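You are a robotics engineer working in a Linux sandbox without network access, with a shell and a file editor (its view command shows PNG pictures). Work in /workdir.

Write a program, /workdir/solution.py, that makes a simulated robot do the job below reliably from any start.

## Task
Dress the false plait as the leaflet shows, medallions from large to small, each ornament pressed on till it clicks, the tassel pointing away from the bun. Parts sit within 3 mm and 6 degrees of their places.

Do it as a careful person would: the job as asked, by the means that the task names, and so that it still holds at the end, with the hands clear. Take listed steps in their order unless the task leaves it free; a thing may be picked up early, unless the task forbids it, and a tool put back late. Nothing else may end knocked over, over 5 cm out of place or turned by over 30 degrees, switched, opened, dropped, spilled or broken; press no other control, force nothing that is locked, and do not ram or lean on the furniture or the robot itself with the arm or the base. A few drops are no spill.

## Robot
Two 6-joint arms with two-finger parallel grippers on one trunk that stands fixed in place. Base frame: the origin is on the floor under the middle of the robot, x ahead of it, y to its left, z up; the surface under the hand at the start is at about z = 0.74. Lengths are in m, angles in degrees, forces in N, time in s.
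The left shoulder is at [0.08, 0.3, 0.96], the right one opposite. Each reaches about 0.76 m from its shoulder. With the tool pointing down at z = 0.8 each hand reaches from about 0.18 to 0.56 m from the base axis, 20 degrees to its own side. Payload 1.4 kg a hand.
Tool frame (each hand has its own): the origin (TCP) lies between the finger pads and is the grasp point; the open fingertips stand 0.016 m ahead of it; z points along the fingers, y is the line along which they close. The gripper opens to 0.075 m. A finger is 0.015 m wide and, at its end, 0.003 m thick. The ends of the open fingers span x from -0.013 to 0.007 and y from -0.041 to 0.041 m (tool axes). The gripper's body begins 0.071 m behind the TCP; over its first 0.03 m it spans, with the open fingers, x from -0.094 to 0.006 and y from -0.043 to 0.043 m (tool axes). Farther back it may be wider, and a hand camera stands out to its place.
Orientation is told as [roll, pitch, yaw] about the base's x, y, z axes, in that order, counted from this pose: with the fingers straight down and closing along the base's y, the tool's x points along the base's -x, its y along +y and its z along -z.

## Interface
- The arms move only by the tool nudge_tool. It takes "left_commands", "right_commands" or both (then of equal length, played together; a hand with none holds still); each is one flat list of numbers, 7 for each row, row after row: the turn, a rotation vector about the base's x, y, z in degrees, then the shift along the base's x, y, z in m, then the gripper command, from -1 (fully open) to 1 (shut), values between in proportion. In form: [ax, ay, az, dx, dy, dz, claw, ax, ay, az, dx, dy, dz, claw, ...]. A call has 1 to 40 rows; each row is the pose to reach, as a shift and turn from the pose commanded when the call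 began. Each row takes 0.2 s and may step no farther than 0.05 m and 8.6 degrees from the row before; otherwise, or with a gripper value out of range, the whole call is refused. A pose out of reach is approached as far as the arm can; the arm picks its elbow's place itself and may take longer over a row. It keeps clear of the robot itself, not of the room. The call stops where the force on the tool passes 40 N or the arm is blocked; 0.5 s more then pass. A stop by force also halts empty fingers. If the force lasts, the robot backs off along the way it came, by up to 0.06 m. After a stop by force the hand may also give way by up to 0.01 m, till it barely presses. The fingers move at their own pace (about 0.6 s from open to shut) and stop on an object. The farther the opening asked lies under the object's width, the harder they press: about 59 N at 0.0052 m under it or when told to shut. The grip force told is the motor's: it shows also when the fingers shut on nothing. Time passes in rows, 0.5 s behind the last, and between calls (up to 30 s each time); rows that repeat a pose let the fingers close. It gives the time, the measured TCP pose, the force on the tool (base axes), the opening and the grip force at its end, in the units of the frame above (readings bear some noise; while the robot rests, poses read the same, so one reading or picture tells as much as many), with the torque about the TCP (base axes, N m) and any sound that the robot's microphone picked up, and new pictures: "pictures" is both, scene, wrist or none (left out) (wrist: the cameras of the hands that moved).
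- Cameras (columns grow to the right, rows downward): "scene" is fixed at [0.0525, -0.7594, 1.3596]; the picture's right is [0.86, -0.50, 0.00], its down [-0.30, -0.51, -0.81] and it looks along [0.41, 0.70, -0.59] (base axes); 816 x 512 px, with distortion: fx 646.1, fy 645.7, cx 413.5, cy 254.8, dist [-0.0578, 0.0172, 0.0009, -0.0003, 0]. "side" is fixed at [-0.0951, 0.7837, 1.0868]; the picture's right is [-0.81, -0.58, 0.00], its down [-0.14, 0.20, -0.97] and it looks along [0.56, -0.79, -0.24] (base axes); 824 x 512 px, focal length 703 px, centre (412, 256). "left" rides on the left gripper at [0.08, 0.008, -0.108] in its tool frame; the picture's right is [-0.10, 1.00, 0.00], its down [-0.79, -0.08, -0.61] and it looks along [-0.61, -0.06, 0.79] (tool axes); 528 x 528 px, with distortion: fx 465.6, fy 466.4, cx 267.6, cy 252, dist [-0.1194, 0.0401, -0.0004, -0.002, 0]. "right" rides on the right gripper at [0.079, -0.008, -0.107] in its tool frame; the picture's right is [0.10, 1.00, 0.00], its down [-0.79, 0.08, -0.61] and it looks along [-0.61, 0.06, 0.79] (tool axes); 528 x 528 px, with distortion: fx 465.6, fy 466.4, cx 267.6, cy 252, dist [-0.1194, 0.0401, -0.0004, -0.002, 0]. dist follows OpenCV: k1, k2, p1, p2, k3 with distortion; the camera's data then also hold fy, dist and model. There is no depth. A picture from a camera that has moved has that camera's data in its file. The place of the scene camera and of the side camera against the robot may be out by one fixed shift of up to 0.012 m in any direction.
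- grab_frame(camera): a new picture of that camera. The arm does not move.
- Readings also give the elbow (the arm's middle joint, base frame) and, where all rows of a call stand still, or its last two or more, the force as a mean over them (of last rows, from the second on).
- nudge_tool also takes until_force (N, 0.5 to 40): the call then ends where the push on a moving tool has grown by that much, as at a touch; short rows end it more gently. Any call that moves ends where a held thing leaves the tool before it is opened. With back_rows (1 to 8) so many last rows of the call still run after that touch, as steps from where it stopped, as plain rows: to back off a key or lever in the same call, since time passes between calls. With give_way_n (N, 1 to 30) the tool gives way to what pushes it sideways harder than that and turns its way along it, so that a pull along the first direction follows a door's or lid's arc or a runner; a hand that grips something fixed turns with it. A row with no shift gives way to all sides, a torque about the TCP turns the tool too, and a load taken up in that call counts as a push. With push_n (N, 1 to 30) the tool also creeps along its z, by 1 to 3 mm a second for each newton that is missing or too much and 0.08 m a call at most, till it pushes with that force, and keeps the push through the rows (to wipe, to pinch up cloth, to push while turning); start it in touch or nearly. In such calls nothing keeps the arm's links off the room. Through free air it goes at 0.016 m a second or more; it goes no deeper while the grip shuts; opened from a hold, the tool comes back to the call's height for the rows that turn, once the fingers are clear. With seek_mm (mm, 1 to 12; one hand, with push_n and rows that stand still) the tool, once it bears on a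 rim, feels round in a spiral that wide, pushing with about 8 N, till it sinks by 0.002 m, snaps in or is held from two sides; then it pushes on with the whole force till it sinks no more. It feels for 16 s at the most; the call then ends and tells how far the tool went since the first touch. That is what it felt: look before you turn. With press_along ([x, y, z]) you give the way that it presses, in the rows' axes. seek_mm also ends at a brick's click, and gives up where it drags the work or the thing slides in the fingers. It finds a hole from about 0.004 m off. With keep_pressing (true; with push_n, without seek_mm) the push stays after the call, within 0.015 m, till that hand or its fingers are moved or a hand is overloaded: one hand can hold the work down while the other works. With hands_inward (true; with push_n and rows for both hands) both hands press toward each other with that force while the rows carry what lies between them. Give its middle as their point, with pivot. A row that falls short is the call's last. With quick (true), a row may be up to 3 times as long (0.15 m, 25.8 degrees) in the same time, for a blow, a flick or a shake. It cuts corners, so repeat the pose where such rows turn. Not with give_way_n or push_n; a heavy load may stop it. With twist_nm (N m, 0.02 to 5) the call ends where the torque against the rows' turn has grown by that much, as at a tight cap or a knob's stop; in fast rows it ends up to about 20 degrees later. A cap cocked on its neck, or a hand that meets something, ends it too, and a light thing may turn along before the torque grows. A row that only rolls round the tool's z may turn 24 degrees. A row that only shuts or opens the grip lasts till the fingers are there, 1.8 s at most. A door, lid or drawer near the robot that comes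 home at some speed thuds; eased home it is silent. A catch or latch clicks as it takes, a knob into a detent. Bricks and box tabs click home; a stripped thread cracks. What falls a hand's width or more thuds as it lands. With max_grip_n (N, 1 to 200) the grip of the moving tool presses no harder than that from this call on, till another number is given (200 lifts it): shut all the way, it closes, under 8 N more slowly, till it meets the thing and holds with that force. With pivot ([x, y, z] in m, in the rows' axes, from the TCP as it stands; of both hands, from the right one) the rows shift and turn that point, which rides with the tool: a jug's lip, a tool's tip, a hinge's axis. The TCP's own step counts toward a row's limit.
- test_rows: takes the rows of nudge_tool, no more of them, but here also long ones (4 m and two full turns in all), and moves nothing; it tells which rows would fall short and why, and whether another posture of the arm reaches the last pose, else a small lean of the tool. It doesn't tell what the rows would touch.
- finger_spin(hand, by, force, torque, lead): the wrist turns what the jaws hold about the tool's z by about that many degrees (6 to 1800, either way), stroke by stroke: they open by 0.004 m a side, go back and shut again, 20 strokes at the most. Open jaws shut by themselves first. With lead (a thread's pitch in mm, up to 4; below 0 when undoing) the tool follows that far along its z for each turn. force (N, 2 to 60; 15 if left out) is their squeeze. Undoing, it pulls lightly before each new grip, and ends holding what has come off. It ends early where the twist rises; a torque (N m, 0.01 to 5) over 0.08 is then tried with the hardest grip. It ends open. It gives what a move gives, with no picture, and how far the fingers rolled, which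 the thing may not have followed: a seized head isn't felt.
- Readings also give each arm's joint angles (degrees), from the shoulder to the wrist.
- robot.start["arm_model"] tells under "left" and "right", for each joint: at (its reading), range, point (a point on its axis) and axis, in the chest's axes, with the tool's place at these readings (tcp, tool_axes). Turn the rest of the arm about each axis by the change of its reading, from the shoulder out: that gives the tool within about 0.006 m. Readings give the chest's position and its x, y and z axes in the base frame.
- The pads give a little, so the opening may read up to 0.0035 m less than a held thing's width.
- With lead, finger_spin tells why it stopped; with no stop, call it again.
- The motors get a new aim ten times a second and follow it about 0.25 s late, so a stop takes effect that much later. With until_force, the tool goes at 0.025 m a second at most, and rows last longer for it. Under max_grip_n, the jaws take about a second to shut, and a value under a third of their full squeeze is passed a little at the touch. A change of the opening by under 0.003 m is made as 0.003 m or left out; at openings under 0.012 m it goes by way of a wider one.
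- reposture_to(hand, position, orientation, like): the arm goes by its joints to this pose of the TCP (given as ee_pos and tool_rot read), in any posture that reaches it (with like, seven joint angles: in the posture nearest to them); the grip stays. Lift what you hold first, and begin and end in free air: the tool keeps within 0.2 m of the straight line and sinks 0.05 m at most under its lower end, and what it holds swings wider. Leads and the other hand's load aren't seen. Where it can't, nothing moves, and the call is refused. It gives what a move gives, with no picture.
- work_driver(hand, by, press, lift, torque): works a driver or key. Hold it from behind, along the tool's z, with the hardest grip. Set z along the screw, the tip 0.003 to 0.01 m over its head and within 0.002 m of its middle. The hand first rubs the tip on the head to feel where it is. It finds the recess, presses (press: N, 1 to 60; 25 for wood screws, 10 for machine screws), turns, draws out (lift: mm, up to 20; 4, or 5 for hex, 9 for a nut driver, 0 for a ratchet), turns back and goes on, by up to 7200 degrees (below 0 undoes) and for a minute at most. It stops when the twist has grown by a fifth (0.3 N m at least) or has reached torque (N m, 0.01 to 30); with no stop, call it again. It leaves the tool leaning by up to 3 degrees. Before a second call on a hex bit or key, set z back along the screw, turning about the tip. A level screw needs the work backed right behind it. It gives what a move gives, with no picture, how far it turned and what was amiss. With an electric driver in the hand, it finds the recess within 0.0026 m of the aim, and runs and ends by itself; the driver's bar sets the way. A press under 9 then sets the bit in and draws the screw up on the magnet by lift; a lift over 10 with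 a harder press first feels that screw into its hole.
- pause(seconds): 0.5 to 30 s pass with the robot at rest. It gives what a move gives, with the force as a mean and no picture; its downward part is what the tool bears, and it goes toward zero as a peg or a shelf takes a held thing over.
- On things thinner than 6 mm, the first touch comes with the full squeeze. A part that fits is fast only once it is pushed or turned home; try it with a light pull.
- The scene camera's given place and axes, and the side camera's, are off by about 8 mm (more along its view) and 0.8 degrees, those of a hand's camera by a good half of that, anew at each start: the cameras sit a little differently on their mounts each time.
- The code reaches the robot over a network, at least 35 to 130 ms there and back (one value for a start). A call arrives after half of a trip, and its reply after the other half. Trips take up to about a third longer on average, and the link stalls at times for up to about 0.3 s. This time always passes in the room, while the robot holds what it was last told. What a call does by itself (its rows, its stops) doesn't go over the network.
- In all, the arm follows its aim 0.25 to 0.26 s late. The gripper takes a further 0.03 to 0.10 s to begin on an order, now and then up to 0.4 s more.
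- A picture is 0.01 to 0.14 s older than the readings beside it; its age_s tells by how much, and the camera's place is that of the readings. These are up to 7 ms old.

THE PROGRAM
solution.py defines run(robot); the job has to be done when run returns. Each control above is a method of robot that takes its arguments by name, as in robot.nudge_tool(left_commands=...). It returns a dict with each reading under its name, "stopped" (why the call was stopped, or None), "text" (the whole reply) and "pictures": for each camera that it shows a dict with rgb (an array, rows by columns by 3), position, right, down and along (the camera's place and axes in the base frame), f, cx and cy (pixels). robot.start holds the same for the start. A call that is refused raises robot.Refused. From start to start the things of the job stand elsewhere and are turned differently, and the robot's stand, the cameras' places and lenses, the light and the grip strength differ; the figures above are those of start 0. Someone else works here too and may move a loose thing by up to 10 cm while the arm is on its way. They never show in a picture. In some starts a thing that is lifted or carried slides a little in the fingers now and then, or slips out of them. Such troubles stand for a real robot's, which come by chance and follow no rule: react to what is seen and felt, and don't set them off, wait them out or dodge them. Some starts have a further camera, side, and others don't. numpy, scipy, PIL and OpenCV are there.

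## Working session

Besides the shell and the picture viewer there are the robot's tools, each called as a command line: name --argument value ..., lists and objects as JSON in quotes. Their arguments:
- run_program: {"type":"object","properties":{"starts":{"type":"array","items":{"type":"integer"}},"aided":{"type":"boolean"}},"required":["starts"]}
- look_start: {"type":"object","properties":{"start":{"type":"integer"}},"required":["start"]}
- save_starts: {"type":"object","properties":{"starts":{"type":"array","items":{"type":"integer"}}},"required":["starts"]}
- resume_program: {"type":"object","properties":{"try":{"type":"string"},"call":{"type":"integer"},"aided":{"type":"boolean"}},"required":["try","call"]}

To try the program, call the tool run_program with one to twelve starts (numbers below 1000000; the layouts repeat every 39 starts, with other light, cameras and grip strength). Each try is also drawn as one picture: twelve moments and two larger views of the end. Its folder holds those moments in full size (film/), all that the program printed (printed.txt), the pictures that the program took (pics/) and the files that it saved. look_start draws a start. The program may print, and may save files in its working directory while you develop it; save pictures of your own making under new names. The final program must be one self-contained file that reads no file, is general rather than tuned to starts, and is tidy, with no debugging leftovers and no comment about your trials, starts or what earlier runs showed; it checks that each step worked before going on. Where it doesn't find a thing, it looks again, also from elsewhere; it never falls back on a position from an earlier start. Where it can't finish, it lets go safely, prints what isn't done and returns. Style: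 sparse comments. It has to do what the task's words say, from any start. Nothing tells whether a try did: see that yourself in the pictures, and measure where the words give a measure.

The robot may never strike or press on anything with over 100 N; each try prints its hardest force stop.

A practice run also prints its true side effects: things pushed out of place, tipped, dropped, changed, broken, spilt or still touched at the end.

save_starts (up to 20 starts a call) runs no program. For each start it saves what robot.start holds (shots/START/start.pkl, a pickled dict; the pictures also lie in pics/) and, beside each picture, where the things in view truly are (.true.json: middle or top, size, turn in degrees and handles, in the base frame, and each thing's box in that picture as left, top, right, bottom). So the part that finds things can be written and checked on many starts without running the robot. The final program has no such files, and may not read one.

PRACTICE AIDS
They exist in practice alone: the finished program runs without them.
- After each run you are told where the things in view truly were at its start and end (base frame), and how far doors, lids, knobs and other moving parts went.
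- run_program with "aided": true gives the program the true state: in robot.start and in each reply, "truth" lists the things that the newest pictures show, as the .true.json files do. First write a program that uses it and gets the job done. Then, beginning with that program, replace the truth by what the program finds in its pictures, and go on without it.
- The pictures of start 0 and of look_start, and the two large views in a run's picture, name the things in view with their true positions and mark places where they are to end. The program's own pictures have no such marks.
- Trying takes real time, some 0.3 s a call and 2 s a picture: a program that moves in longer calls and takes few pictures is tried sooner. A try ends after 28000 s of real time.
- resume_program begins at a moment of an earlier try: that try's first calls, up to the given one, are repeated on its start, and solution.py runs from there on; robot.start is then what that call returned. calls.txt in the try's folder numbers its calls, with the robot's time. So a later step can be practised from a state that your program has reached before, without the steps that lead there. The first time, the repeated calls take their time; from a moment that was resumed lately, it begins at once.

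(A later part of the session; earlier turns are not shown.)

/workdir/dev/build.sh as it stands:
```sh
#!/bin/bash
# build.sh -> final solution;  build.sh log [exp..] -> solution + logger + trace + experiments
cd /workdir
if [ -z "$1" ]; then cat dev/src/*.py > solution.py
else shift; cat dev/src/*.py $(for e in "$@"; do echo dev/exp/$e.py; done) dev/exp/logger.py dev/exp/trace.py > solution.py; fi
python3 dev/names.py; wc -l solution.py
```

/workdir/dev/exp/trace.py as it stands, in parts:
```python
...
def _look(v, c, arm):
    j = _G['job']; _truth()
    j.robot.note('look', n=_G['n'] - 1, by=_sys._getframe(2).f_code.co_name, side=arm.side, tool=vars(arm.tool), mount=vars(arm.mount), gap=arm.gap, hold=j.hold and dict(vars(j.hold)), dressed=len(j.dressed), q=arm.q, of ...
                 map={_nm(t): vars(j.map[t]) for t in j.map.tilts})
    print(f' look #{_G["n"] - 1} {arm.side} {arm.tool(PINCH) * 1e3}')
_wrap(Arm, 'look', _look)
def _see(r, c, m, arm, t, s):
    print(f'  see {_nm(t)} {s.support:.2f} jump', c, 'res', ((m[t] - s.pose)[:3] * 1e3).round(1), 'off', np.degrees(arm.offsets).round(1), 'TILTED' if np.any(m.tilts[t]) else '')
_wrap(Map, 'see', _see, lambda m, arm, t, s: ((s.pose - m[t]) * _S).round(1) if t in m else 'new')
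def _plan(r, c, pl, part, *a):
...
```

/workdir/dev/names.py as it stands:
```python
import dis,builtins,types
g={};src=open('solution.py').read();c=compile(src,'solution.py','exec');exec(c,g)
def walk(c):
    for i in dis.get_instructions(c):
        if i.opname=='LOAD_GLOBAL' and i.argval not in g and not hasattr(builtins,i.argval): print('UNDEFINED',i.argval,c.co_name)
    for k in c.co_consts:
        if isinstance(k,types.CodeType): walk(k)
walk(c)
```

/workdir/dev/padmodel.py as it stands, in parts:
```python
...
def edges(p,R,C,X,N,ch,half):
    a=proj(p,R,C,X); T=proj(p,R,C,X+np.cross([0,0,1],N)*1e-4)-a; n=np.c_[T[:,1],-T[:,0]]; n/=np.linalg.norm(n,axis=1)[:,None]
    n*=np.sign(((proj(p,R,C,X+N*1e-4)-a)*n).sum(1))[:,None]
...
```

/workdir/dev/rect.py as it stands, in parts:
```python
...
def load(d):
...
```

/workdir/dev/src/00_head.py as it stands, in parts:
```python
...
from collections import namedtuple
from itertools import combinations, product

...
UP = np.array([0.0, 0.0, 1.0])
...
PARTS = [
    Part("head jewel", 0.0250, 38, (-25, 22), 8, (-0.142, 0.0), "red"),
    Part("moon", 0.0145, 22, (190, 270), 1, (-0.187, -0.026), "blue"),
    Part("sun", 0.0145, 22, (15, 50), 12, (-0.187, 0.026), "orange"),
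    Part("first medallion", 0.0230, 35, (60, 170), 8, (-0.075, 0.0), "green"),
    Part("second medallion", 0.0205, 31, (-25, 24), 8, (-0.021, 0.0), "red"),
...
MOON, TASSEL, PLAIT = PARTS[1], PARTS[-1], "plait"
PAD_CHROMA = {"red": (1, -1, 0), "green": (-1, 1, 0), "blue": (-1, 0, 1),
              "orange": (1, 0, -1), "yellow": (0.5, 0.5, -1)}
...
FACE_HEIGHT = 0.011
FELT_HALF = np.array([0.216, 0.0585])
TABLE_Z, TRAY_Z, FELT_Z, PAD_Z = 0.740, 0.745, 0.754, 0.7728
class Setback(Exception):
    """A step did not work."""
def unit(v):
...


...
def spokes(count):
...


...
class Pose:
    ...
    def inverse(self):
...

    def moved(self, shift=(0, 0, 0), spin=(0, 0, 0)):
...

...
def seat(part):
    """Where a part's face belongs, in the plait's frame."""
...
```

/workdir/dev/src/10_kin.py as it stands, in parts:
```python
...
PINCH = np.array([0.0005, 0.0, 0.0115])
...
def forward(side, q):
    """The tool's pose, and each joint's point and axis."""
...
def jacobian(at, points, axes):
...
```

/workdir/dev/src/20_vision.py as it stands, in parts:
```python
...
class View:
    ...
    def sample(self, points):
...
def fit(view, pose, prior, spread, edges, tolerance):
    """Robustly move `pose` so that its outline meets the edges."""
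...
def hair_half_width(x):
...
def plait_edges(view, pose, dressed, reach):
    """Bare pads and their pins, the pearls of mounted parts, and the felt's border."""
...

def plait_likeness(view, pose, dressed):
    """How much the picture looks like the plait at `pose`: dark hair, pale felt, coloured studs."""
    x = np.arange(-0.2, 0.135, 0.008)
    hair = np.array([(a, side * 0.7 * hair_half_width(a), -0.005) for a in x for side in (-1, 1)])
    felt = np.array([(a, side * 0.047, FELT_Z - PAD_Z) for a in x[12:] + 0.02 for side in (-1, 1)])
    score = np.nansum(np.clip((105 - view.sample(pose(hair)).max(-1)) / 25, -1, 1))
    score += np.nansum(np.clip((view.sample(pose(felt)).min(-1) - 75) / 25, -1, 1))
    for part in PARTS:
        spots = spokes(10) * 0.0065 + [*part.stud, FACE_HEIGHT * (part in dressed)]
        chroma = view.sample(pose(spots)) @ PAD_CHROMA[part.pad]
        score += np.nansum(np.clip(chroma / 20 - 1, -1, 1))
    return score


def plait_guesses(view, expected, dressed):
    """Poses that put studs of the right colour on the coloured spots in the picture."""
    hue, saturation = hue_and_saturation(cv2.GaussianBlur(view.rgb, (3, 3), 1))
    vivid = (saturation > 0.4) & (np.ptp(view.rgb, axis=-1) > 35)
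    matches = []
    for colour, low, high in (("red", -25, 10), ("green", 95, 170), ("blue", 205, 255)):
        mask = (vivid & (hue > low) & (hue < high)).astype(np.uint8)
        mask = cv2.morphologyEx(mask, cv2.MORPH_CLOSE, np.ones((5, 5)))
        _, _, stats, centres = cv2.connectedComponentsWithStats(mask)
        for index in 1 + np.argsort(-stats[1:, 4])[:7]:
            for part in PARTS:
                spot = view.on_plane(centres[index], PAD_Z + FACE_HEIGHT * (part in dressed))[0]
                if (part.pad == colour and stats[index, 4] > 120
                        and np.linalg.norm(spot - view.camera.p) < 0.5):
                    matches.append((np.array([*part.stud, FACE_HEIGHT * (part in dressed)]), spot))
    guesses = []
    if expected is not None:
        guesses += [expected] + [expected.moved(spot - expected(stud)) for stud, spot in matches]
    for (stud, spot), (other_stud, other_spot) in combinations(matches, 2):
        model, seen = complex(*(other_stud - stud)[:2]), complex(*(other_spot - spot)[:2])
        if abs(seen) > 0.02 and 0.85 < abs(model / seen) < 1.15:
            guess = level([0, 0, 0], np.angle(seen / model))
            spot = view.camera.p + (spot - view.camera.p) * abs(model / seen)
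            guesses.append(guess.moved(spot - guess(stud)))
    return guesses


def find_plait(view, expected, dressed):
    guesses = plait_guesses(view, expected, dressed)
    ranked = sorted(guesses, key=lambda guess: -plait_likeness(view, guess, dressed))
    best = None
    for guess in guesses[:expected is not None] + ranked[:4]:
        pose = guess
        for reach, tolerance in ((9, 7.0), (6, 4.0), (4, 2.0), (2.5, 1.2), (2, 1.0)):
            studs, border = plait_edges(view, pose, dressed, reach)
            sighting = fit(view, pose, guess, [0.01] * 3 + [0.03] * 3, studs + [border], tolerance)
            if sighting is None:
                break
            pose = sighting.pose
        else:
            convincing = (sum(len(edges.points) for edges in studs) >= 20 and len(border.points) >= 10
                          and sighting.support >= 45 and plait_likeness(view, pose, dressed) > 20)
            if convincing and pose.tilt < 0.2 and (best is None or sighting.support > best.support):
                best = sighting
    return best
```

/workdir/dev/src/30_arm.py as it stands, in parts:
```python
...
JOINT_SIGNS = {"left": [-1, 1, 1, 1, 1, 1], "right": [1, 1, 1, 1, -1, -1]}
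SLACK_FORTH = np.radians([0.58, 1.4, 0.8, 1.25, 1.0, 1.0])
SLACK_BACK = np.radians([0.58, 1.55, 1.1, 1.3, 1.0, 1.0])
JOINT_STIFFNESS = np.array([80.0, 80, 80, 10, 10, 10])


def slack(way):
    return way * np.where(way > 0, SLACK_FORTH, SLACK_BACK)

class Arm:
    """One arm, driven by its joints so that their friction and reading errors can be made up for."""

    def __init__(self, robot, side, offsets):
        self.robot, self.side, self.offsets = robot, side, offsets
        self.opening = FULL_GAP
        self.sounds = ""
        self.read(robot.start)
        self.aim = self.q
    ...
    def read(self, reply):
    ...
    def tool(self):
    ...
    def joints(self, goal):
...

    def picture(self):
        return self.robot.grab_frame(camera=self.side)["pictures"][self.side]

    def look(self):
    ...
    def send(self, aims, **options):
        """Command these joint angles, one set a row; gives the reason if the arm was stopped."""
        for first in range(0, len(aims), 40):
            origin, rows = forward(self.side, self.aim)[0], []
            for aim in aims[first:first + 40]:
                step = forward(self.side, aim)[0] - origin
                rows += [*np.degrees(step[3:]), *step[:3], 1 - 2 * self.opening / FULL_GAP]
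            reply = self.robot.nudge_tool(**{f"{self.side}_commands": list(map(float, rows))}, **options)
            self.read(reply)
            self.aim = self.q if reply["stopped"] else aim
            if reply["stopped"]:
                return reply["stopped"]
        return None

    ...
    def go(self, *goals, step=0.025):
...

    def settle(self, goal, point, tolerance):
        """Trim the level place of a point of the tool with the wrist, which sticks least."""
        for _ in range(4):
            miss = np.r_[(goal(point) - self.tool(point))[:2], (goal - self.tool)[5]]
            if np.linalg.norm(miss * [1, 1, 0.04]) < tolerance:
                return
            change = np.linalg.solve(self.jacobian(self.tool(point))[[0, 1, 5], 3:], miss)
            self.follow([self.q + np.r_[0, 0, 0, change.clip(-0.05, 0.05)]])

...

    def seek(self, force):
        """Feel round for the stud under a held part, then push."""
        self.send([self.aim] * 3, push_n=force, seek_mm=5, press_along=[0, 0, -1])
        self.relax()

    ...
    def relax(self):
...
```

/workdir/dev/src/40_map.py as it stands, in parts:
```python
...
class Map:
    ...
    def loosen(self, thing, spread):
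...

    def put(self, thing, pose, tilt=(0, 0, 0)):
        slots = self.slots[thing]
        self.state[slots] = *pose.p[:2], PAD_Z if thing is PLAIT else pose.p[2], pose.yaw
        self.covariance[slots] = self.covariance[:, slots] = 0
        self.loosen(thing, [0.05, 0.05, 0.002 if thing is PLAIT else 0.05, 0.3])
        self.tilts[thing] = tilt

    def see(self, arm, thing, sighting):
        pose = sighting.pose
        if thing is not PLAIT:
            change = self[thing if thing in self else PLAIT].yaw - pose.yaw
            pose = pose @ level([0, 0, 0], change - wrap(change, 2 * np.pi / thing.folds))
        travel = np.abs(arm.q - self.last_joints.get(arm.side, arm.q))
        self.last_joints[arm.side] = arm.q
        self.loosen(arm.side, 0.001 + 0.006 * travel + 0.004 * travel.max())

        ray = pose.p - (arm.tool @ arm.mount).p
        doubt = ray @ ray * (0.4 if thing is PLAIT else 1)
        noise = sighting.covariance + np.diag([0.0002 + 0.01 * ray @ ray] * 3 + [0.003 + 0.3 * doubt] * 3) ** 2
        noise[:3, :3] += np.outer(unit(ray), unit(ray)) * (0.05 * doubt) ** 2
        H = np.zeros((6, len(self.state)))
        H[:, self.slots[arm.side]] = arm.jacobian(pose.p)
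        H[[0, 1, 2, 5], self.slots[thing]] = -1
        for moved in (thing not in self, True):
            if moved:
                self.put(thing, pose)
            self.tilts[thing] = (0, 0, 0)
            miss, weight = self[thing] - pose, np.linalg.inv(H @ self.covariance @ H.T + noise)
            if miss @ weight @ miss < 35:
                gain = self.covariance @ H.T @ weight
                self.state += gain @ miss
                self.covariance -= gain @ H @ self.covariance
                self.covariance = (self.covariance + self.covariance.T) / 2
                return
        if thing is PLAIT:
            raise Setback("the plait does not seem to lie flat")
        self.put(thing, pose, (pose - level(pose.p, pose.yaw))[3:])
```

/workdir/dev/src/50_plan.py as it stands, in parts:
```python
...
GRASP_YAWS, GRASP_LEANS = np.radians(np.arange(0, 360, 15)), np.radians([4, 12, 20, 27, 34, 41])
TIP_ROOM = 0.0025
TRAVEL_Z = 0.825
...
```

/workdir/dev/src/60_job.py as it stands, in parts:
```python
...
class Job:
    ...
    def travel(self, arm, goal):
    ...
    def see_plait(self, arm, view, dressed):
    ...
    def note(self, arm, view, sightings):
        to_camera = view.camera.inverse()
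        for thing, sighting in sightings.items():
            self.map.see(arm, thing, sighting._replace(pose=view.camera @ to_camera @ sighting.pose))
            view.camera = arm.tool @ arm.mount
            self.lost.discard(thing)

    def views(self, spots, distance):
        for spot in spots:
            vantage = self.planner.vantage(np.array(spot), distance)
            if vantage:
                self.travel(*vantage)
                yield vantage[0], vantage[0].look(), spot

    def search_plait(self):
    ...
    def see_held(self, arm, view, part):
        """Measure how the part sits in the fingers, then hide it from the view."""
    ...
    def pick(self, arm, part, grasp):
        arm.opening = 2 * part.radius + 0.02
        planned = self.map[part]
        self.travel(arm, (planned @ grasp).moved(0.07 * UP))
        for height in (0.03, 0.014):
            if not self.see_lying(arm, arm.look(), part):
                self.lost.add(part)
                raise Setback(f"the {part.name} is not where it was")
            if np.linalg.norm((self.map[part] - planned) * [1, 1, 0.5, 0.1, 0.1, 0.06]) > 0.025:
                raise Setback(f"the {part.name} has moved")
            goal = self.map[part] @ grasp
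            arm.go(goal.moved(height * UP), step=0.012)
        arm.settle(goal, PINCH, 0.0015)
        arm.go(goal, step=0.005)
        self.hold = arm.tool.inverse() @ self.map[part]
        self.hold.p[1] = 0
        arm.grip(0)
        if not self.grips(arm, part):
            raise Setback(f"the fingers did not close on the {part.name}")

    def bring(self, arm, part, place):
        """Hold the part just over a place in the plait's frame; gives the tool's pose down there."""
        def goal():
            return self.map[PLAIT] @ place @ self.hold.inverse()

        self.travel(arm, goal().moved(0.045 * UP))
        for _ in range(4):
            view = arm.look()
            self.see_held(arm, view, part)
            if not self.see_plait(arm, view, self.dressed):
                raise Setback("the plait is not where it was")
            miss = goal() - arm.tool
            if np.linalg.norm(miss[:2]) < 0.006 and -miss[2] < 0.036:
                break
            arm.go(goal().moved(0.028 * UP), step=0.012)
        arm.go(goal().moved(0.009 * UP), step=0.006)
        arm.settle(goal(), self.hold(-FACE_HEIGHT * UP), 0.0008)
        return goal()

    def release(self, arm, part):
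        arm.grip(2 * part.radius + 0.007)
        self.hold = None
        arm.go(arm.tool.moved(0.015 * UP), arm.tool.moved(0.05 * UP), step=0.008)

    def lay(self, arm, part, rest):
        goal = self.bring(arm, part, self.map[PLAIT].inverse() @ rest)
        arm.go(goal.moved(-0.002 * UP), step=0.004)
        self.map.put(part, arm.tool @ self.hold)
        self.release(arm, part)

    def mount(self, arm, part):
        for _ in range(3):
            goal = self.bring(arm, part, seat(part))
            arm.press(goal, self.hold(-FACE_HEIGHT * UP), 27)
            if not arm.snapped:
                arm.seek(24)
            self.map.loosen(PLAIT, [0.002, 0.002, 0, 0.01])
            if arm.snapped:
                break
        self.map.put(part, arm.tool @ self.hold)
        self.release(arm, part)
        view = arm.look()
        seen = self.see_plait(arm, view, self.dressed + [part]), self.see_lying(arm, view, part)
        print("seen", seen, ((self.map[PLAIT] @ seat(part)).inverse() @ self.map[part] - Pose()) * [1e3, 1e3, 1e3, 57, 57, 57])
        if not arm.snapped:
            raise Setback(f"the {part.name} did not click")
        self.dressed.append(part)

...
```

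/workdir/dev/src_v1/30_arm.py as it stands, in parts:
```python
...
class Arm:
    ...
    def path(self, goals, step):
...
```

```bash
cd /workdir && cat > dev/ed.py <<'E'
import glob
def rep(name,a,b):
    p=glob.glob(f'/workdir/dev/*/{name}*.py'); p=[x for x in p if '_v' not in x.split('/')[-2]][0]; s=open(p).read(); assert s.count(a)==1,(s.count(a),a); open(p,'w').write(s.replace(a,b))
def between(name,a,z,b):
    p=glob.glob(f'/workdir/dev/*/{name}*.py'); p=[x for x in p if '_v' not in x.split('/')[-2]][0]; s=open(p).read(); i=s.index(a); j=s.index(z,i+1) if z else len(s); open(p,'w').write(s[:i]+b+s[j:])
E
python3 - <<'E'
import sys;sys.path.insert(0,'dev')
from ed import *
between('30','SLACK_FORTH','class Arm','''JOINT_STIFFNESS = np.array([80.0, 80, 80, 10, 10, 10])


''')
rep('30','''    def picture(self):''','''    def slack(self, q, way):
        """How far each joint trails its command when it moves this way; more so under load."""
        _, points, _ = forward(self.side, q)
        shoulder, elbow = np.linalg.norm((points[5] - points[1:3])[:, :2], axis=1)
        forth = [0.58, 0.55 + 2.3 * shoulder, 0.28 + 2 * elbow, 1.3, 1.08, 1.03]
        back = [0.56, 1.05 + 1.35 * shoulder, 1.07, 1.3, 1.1, 1.03]
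        return way * np.radians(np.where(way > 0, forth, back))

    def picture(self):''')
between('30','''            self.aim = self.q if reply''','    def go(','''            if "out of reach" in reply["text"] and not reply["stopped"]:
                self.command_present_pose(reply)
                return "a pose was out of reach"
            self.aim = self.q if reply["stopped"] else aim
            if reply["stopped"]:
                return reply["stopped"]
        return None

    def command_present_pose(self, reply):
        self.aim = self.q
        position, orientation, like = (list(map(float, reply[f"{self.side}_{name}"]))
                                       for name in ("ee_pos", "tool_rot", "joint angles"))
        with suppress(self.robot.Refused):
            self.read(self.robot.reposture_to(hand=self.side, position=position, orientation=orientation, like=like))

    def move(self, aims):
        stopped = self.send(aims)
        if stopped:
            raise Setback(stopped)

    def follow(self, path):
        """Lead each joint along the path by its slack."""
        way, aims = np.zeros(6), [self.q]
        for before, after in zip([self.q] + path, path):
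            way = np.clip(way + (after - before) / np.radians(0.15), -1, 1)
            aims.append(after + self.slack(after, way))
        self.move(aims + [aims[-1]] * 2 + [path[-1]])

''')
between('30','    def settle(','    def seek(','''    def settle(self, goal, point, tries):
        """Tap the shoulder and the wrist, which stick least, till a point of the tool is at its goal."""
        boost = np.zeros(6)
        for _ in range(tries):
            miss = np.r_[goal(point) - self.tool(point), (goal - self.tool)[5]]
            miss *= np.abs(miss) > [0, 0, 0.0012, 0.015]
            if np.linalg.norm(miss) < 0.0009:
                return
            miss[2] = max(miss[2], -0.003)
            change = np.zeros(6)
            change[[1, 3, 4, 5]] = np.linalg.solve(self.jacobian(self.tool(point))[[0, 1, 2, 5]][:, [1, 3, 4, 5]], miss)
            way, before = np.sign(change) * (np.abs(change) > 0.002), self.q
            self.move([before + 1.4 * self.slack(before, way) + 2.2 * change.clip(-0.016, 0.016) + way * boost, before])
            boost += 0.005 * (way != 0) * ((self.q - before) * way < 0.3 * np.abs(change)) * (boost < 0.012)

    def press(self, goal, point, most):
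        """Go down to goal and push straight down on a point of the tool till something snaps."""
        lead = self.slack(self.q, np.clip(np.linalg.solve(self.jacobian(goal.p), -np.eye(6)[2]), -1, 1))
        home = self.joints(goal) + lead
        per_newton = -self.jacobian(goal(point))[2] / JOINT_STIFFNESS
        self.sounds = ""
        for forces in np.split(np.arange(most + 1), range(10, most, 3)):
            if self.send(list(home + forces[:, None] * per_newton)) or self.snapped:
                break
        self.relax()

''')
rep('00','from itertools','from contextlib import suppress\nfrom itertools')
between('20','def plait_likeness','def plait_guesses','''def plait_likeness(view, pose, dressed):
    """How much each visible spot looks like the plait at `pose`: dark hair, pale felt, coloured studs."""
    x = np.arange(-0.2, 0.135, 0.008)
    hair = np.array([(a, side * 0.8 * hair_half_width(a), -0.007) for a in x for side in (-1, 1)])
    for part in dressed:
        hair = hair[np.linalg.norm(hair[:, :2] - part.stud, axis=1) > part.radius + 0.004]
    felt = np.array([(a, side * 0.047, FELT_Z - PAD_Z) for a in x[12:] + 0.02 for side in (-1, 1)])
    votes = [(105 - view.sample(pose(hair)).max(-1)) / 25, (view.sample(pose(felt)).min(-1) - 75) / 25]
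    for part in PARTS:
        spots = spokes(10) * 0.0065 + [*part.stud, 0]
        if part in dressed:
            spots = seat(part)(spokes(10) * (part.radius - 0.005))
        votes.append(view.sample(pose(spots)) @ PAD_CHROMA[part.pad] / 15 - 1)
    votes = np.concatenate(votes).clip(-1, 1)
    return votes[np.isfinite(votes)]


''')
between('20','def find_plait',None,'''def find_plait(view, expected, dressed):
    guesses = plait_guesses(view, expected, dressed)
    ranked = sorted(guesses, key=lambda guess: -plait_likeness(view, guess, dressed).sum())
    best = None
    for guess in guesses[:expected is not None] + ranked[:4]:
        pose = guess
        for reach, tolerance in ((9, 7.0), (6, 4.0), (4, 2.0), (2.5, 1.2), (2, 1.0)):
            studs, border = plait_edges(view, pose, dressed, reach)
            sighting = fit(view, pose, guess, [0.01] * 3 + [0.03] * 3, studs + [border], tolerance)
            if sighting is None:
                break
            pose = sighting.pose
        else:
            votes = plait_likeness(view, pose, dressed)
            unmoved = expected is not None and np.linalg.norm((pose - expected) * [1, 1, 1, 0.2, 0.2, 0.2]) < 0.025
            convincing = (sum(len(edges.points) for edges in studs) >= 14 and pose.tilt < 0.2
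                          and sighting.support >= (22 if unmoved else 70) and votes.sum() > 5 + 0.25 * len(votes))
            if convincing and (best is None or sighting.support > best.support):
                best = sighting
    return best

''')
between('40','    def put(','    def see(','''    def put(self, thing, pose, z=None, tilt=(0, 0, 0)):
        """Start afresh on a thing; z is its height if that is known."""
        slots = self.slots[thing]
        self.state[slots] = *pose.p[:2], z or pose.p[2], pose.yaw
        self.covariance[slots] = self.covariance[:, slots] = 0
        self.loosen(thing, [0.05, 0.05, 0.001 if z else 0.05, 0.3])
        self.tilts[thing] = tilt

    def usual_height(self, thing, pose):
        if thing is PLAIT:
            return PAD_Z
        on_board = (np.abs(self[PLAIT].inverse()(pose.p)[:2]) < FELT_HALF + 0.005).all()
        return FACE_HEIGHT + (FELT_Z if on_board else TRAY_Z)

''')
between('40','        ray = pose.p','        H = np.zeros','''        camera = arm.tool @ arm.mount
        ray = camera.R @ [0, -0.25, 1] if thing is PLAIT else pose.p - camera.p
        ray *= (pose.p[2] - camera.p[2]) / ray[2]
        doubt = ray @ ray * (0.3 if thing is PLAIT else 1)
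        noise = np.diag([0.0001 + 0.008 * ray @ ray] * 3 + [0.003 + 0.3 * doubt] * 3) ** 2
        noise[:3, :3] += np.outer(unit(ray), unit(ray)) * (0.1 * doubt) ** 2
        lever = np.eye(6)
        lever[:3, 3:] = np.cross(pose.p - camera.p - ray, np.eye(3))
        noise = sighting.covariance + lever @ noise @ lever.T
''')
between('40','        for moved in','            self.tilts[thing] = (0','''        for afresh, z in ((thing not in self, usual), (True, usual), (True, None)):
            if afresh:
                self.put(thing, pose, z)
''')
rep('40','        for afresh','        usual = self.usual_height(thing, pose)\n        for afresh')
rep('40','self.put(thing, pose, (pose','self.put(thing, pose, None, (pose')
rep('50','TIP_ROOM = 0.0025','TIP_ROOM = 0.002')
rep('60','2 * part.radius + 0.02\n','2 * part.radius + 0.016\n')
rep('60','''        arm.settle(goal, PINCH, 0.0015)
        arm.go(goal, step=0.005)
''','''        arm.settle(goal.moved(UP * (arm.tool - goal)[2]), PINCH, 2)
        arm.go(goal.moved(0.002 * UP), step=0.005)
        arm.settle(goal, PINCH, 6)
''')
between('60','        self.travel(arm, goal().moved','    def release','''        back = unit(goal().R[:, 0] * [1, 1, 0])
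        self.travel(arm, goal().moved(0.05 * UP + 0.025 * back))
        for _ in range(4):
            view = arm.look()
            self.see_held(arm, view, part)
            if not self.see_plait(arm, view, self.dressed):
                raise Setback("the plait is not where it was")
            hover = goal().moved(0.03 * UP + 0.005 * back)
            if np.linalg.norm((hover - arm.tool) * [1, 1, 1, 0.15, 0.15, 0.15]) < 0.012:
                break
            arm.go(hover, step=0.012)
        arm.go(goal().moved(0.01 * UP), step=0.006)
        arm.settle(goal().moved(0.0065 * UP), self.hold(-FACE_HEIGHT * UP), 8)
        return goal()

''')
rep('60','''        arm.go(goal.moved(-0.002 * UP), step=0.004)''','''        arm.go(goal.moved(-0.002 * UP), step=0.004)''')
rep('60','''            arm.press(goal''','''            arm.settle(goal.moved(0.001 * UP), self.hold(-FACE_HEIGHT * UP), 5)
            arm.press(goal''')
rep('trace',"((m[t] - s.pose)[:3] * 1e3).round(1)","((m[t](_f := s.pose.inverse()(c[1].p) if t is PLAIT else np.zeros(3)) - (arm.tool @ c[1].inverse() @ s.pose)(_f)) * 1e3).round(1)")
rep('trace',"jump', c,","jump', c[0],")
rep('trace',"lambda m, arm, t, s: ((s.pose - m[t]) * _S).round(1) if t in m else 'new')","lambda m, arm, t, s: (((s.pose - m[t]) * _S).round(1) if t in m else 'new', arm.tool))")
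rep('trace',"""    print(f' look #{_G["n"] - 1} {arm.side} {arm.tool(PINCH) * 1e3}')""","""    print(f'#{_G["n"] - 1}', end='')""")
E
python3 -c "
import numpy as np
r=np.array([1.,2,3]);w=np.array([.3,.1,-.2]);print(np.cross(r,np.eye(3))@w,np.cross(w,r))"; dev/build.sh log
```

```text
[ 0.7 -1.1  0.5] [ 0.7 -1.1  0.5]
1296 solution.py
```

run_program --starts '[0,3]' --aided true

```text
start 0: the program ran to its end; ended at 330 s after 195 calls; force stops 1, the hardest at 40 N; side effects: none; picture: runs/016_start0/film.png
truly, at the start (base frame, m): false plait middle [0.355, 0.006, 0.759], turned -93.0 degrees; large head jewel middle [0.461, -0.395, 0.75], turned -90.0 degrees; sun ornament middle [0.414, 0.293, 0.75], turned -89.0 degrees; moon ornament middle [0.374, -0.31, 0.75], turned -90.0 degrees; large medallion middle [0.499, 0.382, 0.75], turned -89.0 degrees; large medallion middle [0.501, 0.297, 0.75], turned -89.0 degrees; medium medallion middle [0.466, -0.31, 0.75], turned -90.0 degrees; small medallion middle [0.412, 0.383, 0.75], turned -89.0 degrees; small medallion middle [0.455, 0.339, 0.75], turned -89.0 degrees; plait tassel middle [0.381, -0.388, 0.754], turned -90.0 degrees; jewellery tray middle [0.458, 0.339, 0.745], turned -89.0 degrees; jewellery tray middle [0.421, -0.355, 0.745], turned -90.0 degrees; school bottle middle [0.318, -0.63, 0.813], turned -90.0 degrees; plait leaflet middle [0.572, -0.026, 0.873], turned -90.0 degrees; folded uniform t-shirt middle [0.19, 0.655, 0.771], turned -89.0 degrees; folded uniform t-shirt middle [0.193, 0.659, 0.75], turned -91.0 degrees
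truly, at the end (base frame, m): false plait middle [0.355, 0.005, 0.759], turned -93.0 degrees; large head jewel middle [0.362, 0.147, 0.779], turned -93.0 degrees; sun ornament middle [0.389, 0.191, 0.779], turned -93.0 degrees; large medallion middle [0.359, 0.08, 0.779], turned -93.0 degrees; large medallion middle [0.356, 0.026, 0.779], turned -93.0 degrees; medium medallion middle [0.466, -0.31, 0.75], turned -90.0 degrees; small medallion middle [0.411, 0.383, 0.75], turned -89.0 degrees; small medallion middle [0.454, 0.339, 0.75], turned -89.0 degrees; plait tassel middle [0.381, -0.388, 0.754], turned -90.0 degrees; jewellery tray middle [0.421, -0.355, 0.745], turned -90.0 degrees; jewellery tray middle [0.457, 0.339, 0.745], turned -89.0 degrees; plait leaflet middle [0.572, -0.026, 0.873], turned -90.0 degrees; school bottle middle [0.318, -0.63, 0.813], turned -90.0 degrees; folded uniform t-shirt middle [0.19, 0.655, 0.771], turned -89.0 degrees; folded uniform t-shirt middle [0.193, 0.659, 0.75], turned -91.0 degrees; drinking spout middle [0.168, -0.58, 0.755], turned 90.0 degrees
(**{f"{self.side}_commands": list(map(float, rows))}, **options)
  File "solution.py", line 1215, in call
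    try: r = f(**kw)
             ~^^^^^^
           ~~~~~~~~~~~~^^
Refused: row 2 steps farther than a row can; nothing moved

start 3: the program ran to its end; ended at 615 s after 384 calls; force stops 0; side effects: none; picture: runs/016_start3/film.png
truly, at the start (base frame, m): false plait middle [0.45, -0.147, 0.759], turned -89.0 degrees; large head jewel middle [0.49, -0.545, 0.75], turned -92.0 degrees; sun ornament middle [0.423, 0.145, 0.75], turned -78.0 degrees; moon ornament middle [0.405, -0.458, 0.75], turned -92.0 degrees; large medallion middle [0.491, 0.248, 0.75], turned -78.0 degrees; large medallion middle [0.509, 0.165, 0.75], turned -78.0 degrees; medium medallion middle [0.497, -0.461, 0.75], turned -92.0 degrees; small medallion middle [0.405, 0.234, 0.75], turned -78.0 degrees; small medallion middle [0.455, 0.198, 0.75], turned -78.0 degrees; plait tassel middle [0.41, -0.536, 0.754], turned -92.0 degrees; jewellery tray middle [0.458, 0.199, 0.745], turned -78.0 degrees; jewellery tray middle [0.451, -0.504, 0.745], turned -92.0 degrees; drinking spout middle [0.218, -0.73, 0.755], turned 90.0 degrees; school bottle middle [0.368, -0.78, 0.813], turned -90.0 degrees; screw lid middle [0.273, -0.795, 0.761], turned 90.0 degrees; plait leaflet middle [0.639, -0.172, 0.873], turned -91.0 degrees
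truly, at the end (base frame, m): false plait middle [0.45, -0.146, 0.759], turned -89.0 degrees; large head jewel middle [0.448, -0.004, 0.779], turned -89.0 degrees; sun ornament middle [0.473, 0.041, 0.779], turned -89.0 degrees; moon ornament middle [0.421, 0.041, 0.779], turned -88.0 degrees; large medallion middle [0.449, -0.071, 0.779], turned -89.0 degrees; large medallion middle [0.45, -0.125, 0.779], turned -89.0 degrees; medium medallion middle [0.451, -0.174, 0.779], turned -89.0 degrees; small medallion middle [0.451, -0.218, 0.779], turned -88.0 degrees; small medallion middle [0.452, -0.257, 0.779], turned -88.0 degrees; plait tassel middle [0.453, -0.315, 0.782], turned -89.0 degrees; folded uniform t-shirt middle [0.24, 0.505, 0.771], turned -89.0 degrees; folded uniform t-shirt middle [0.243, 0.509, 0.75], turned -91.0 degrees; jewellery tray middle [0.451, -0.504, 0.745], turned -92.0 degrees; jewellery tray middle [0.458, 0.198, 0.745], turned -78.0 degrees; plait leaflet middle [0.639, -0.172, 0.873], turned -91.0 degrees; drinking spout middle [0.218, -0.73, 0.755], turned 90.0 degrees
Seek moon snap
```

```bash
cd /workdir && ls dev dev/src runs && wc -l dev/src/*
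```

```text
dev:
G.pkl
a.png
an1.py
an2.py
an3.py
b.png
base0.py
base1.py
build.sh
cal.py
cams.pkl
ed.py
exp
face.py
fing.py
kin.py
kin0.py
lay.py
level.py
m_scene.png
m_side.png
mont.py
moves.pkl
moves.py
names.py
padmodel.py
pics.py
rect.py
sfm.py
src
src_v1
t1.pkl
t1.py
t10.pkl
t10.py
t11.py
t12.py
t13.py
t14.py
t15.py
t16.py
t17.pkl
t17.py
t18.py
t19.py
t2.py
t20.py
t3.py
t4.py
t5.py
t6.py
t7.py
t8.py
t9.py
tab.py
vis0.py
z1.py

dev/src:
00_head.py
10_kin.py
20_vision.py
30_arm.py
40_map.py
50_plan.py
60_job.py

runs:
002_start1
004_start0
005_start0
005_start2
006_start2
007_start13
007_start2
007_start34
008_start0
009_start0
010_start0
010_start14
010_start5
010_start7
011_start0
012_start0
013_start0
013_start3
014_start0
015_start0
016_start0
016_start3
  104 dev/src/00_head.py
   66 dev/src/10_kin.py
  452 dev/src/20_vision.py
  157 dev/src/30_arm.py
   76 dev/src/40_map.py
  139 dev/src/50_plan.py
  209 dev/src/60_job.py
 1203 total
```

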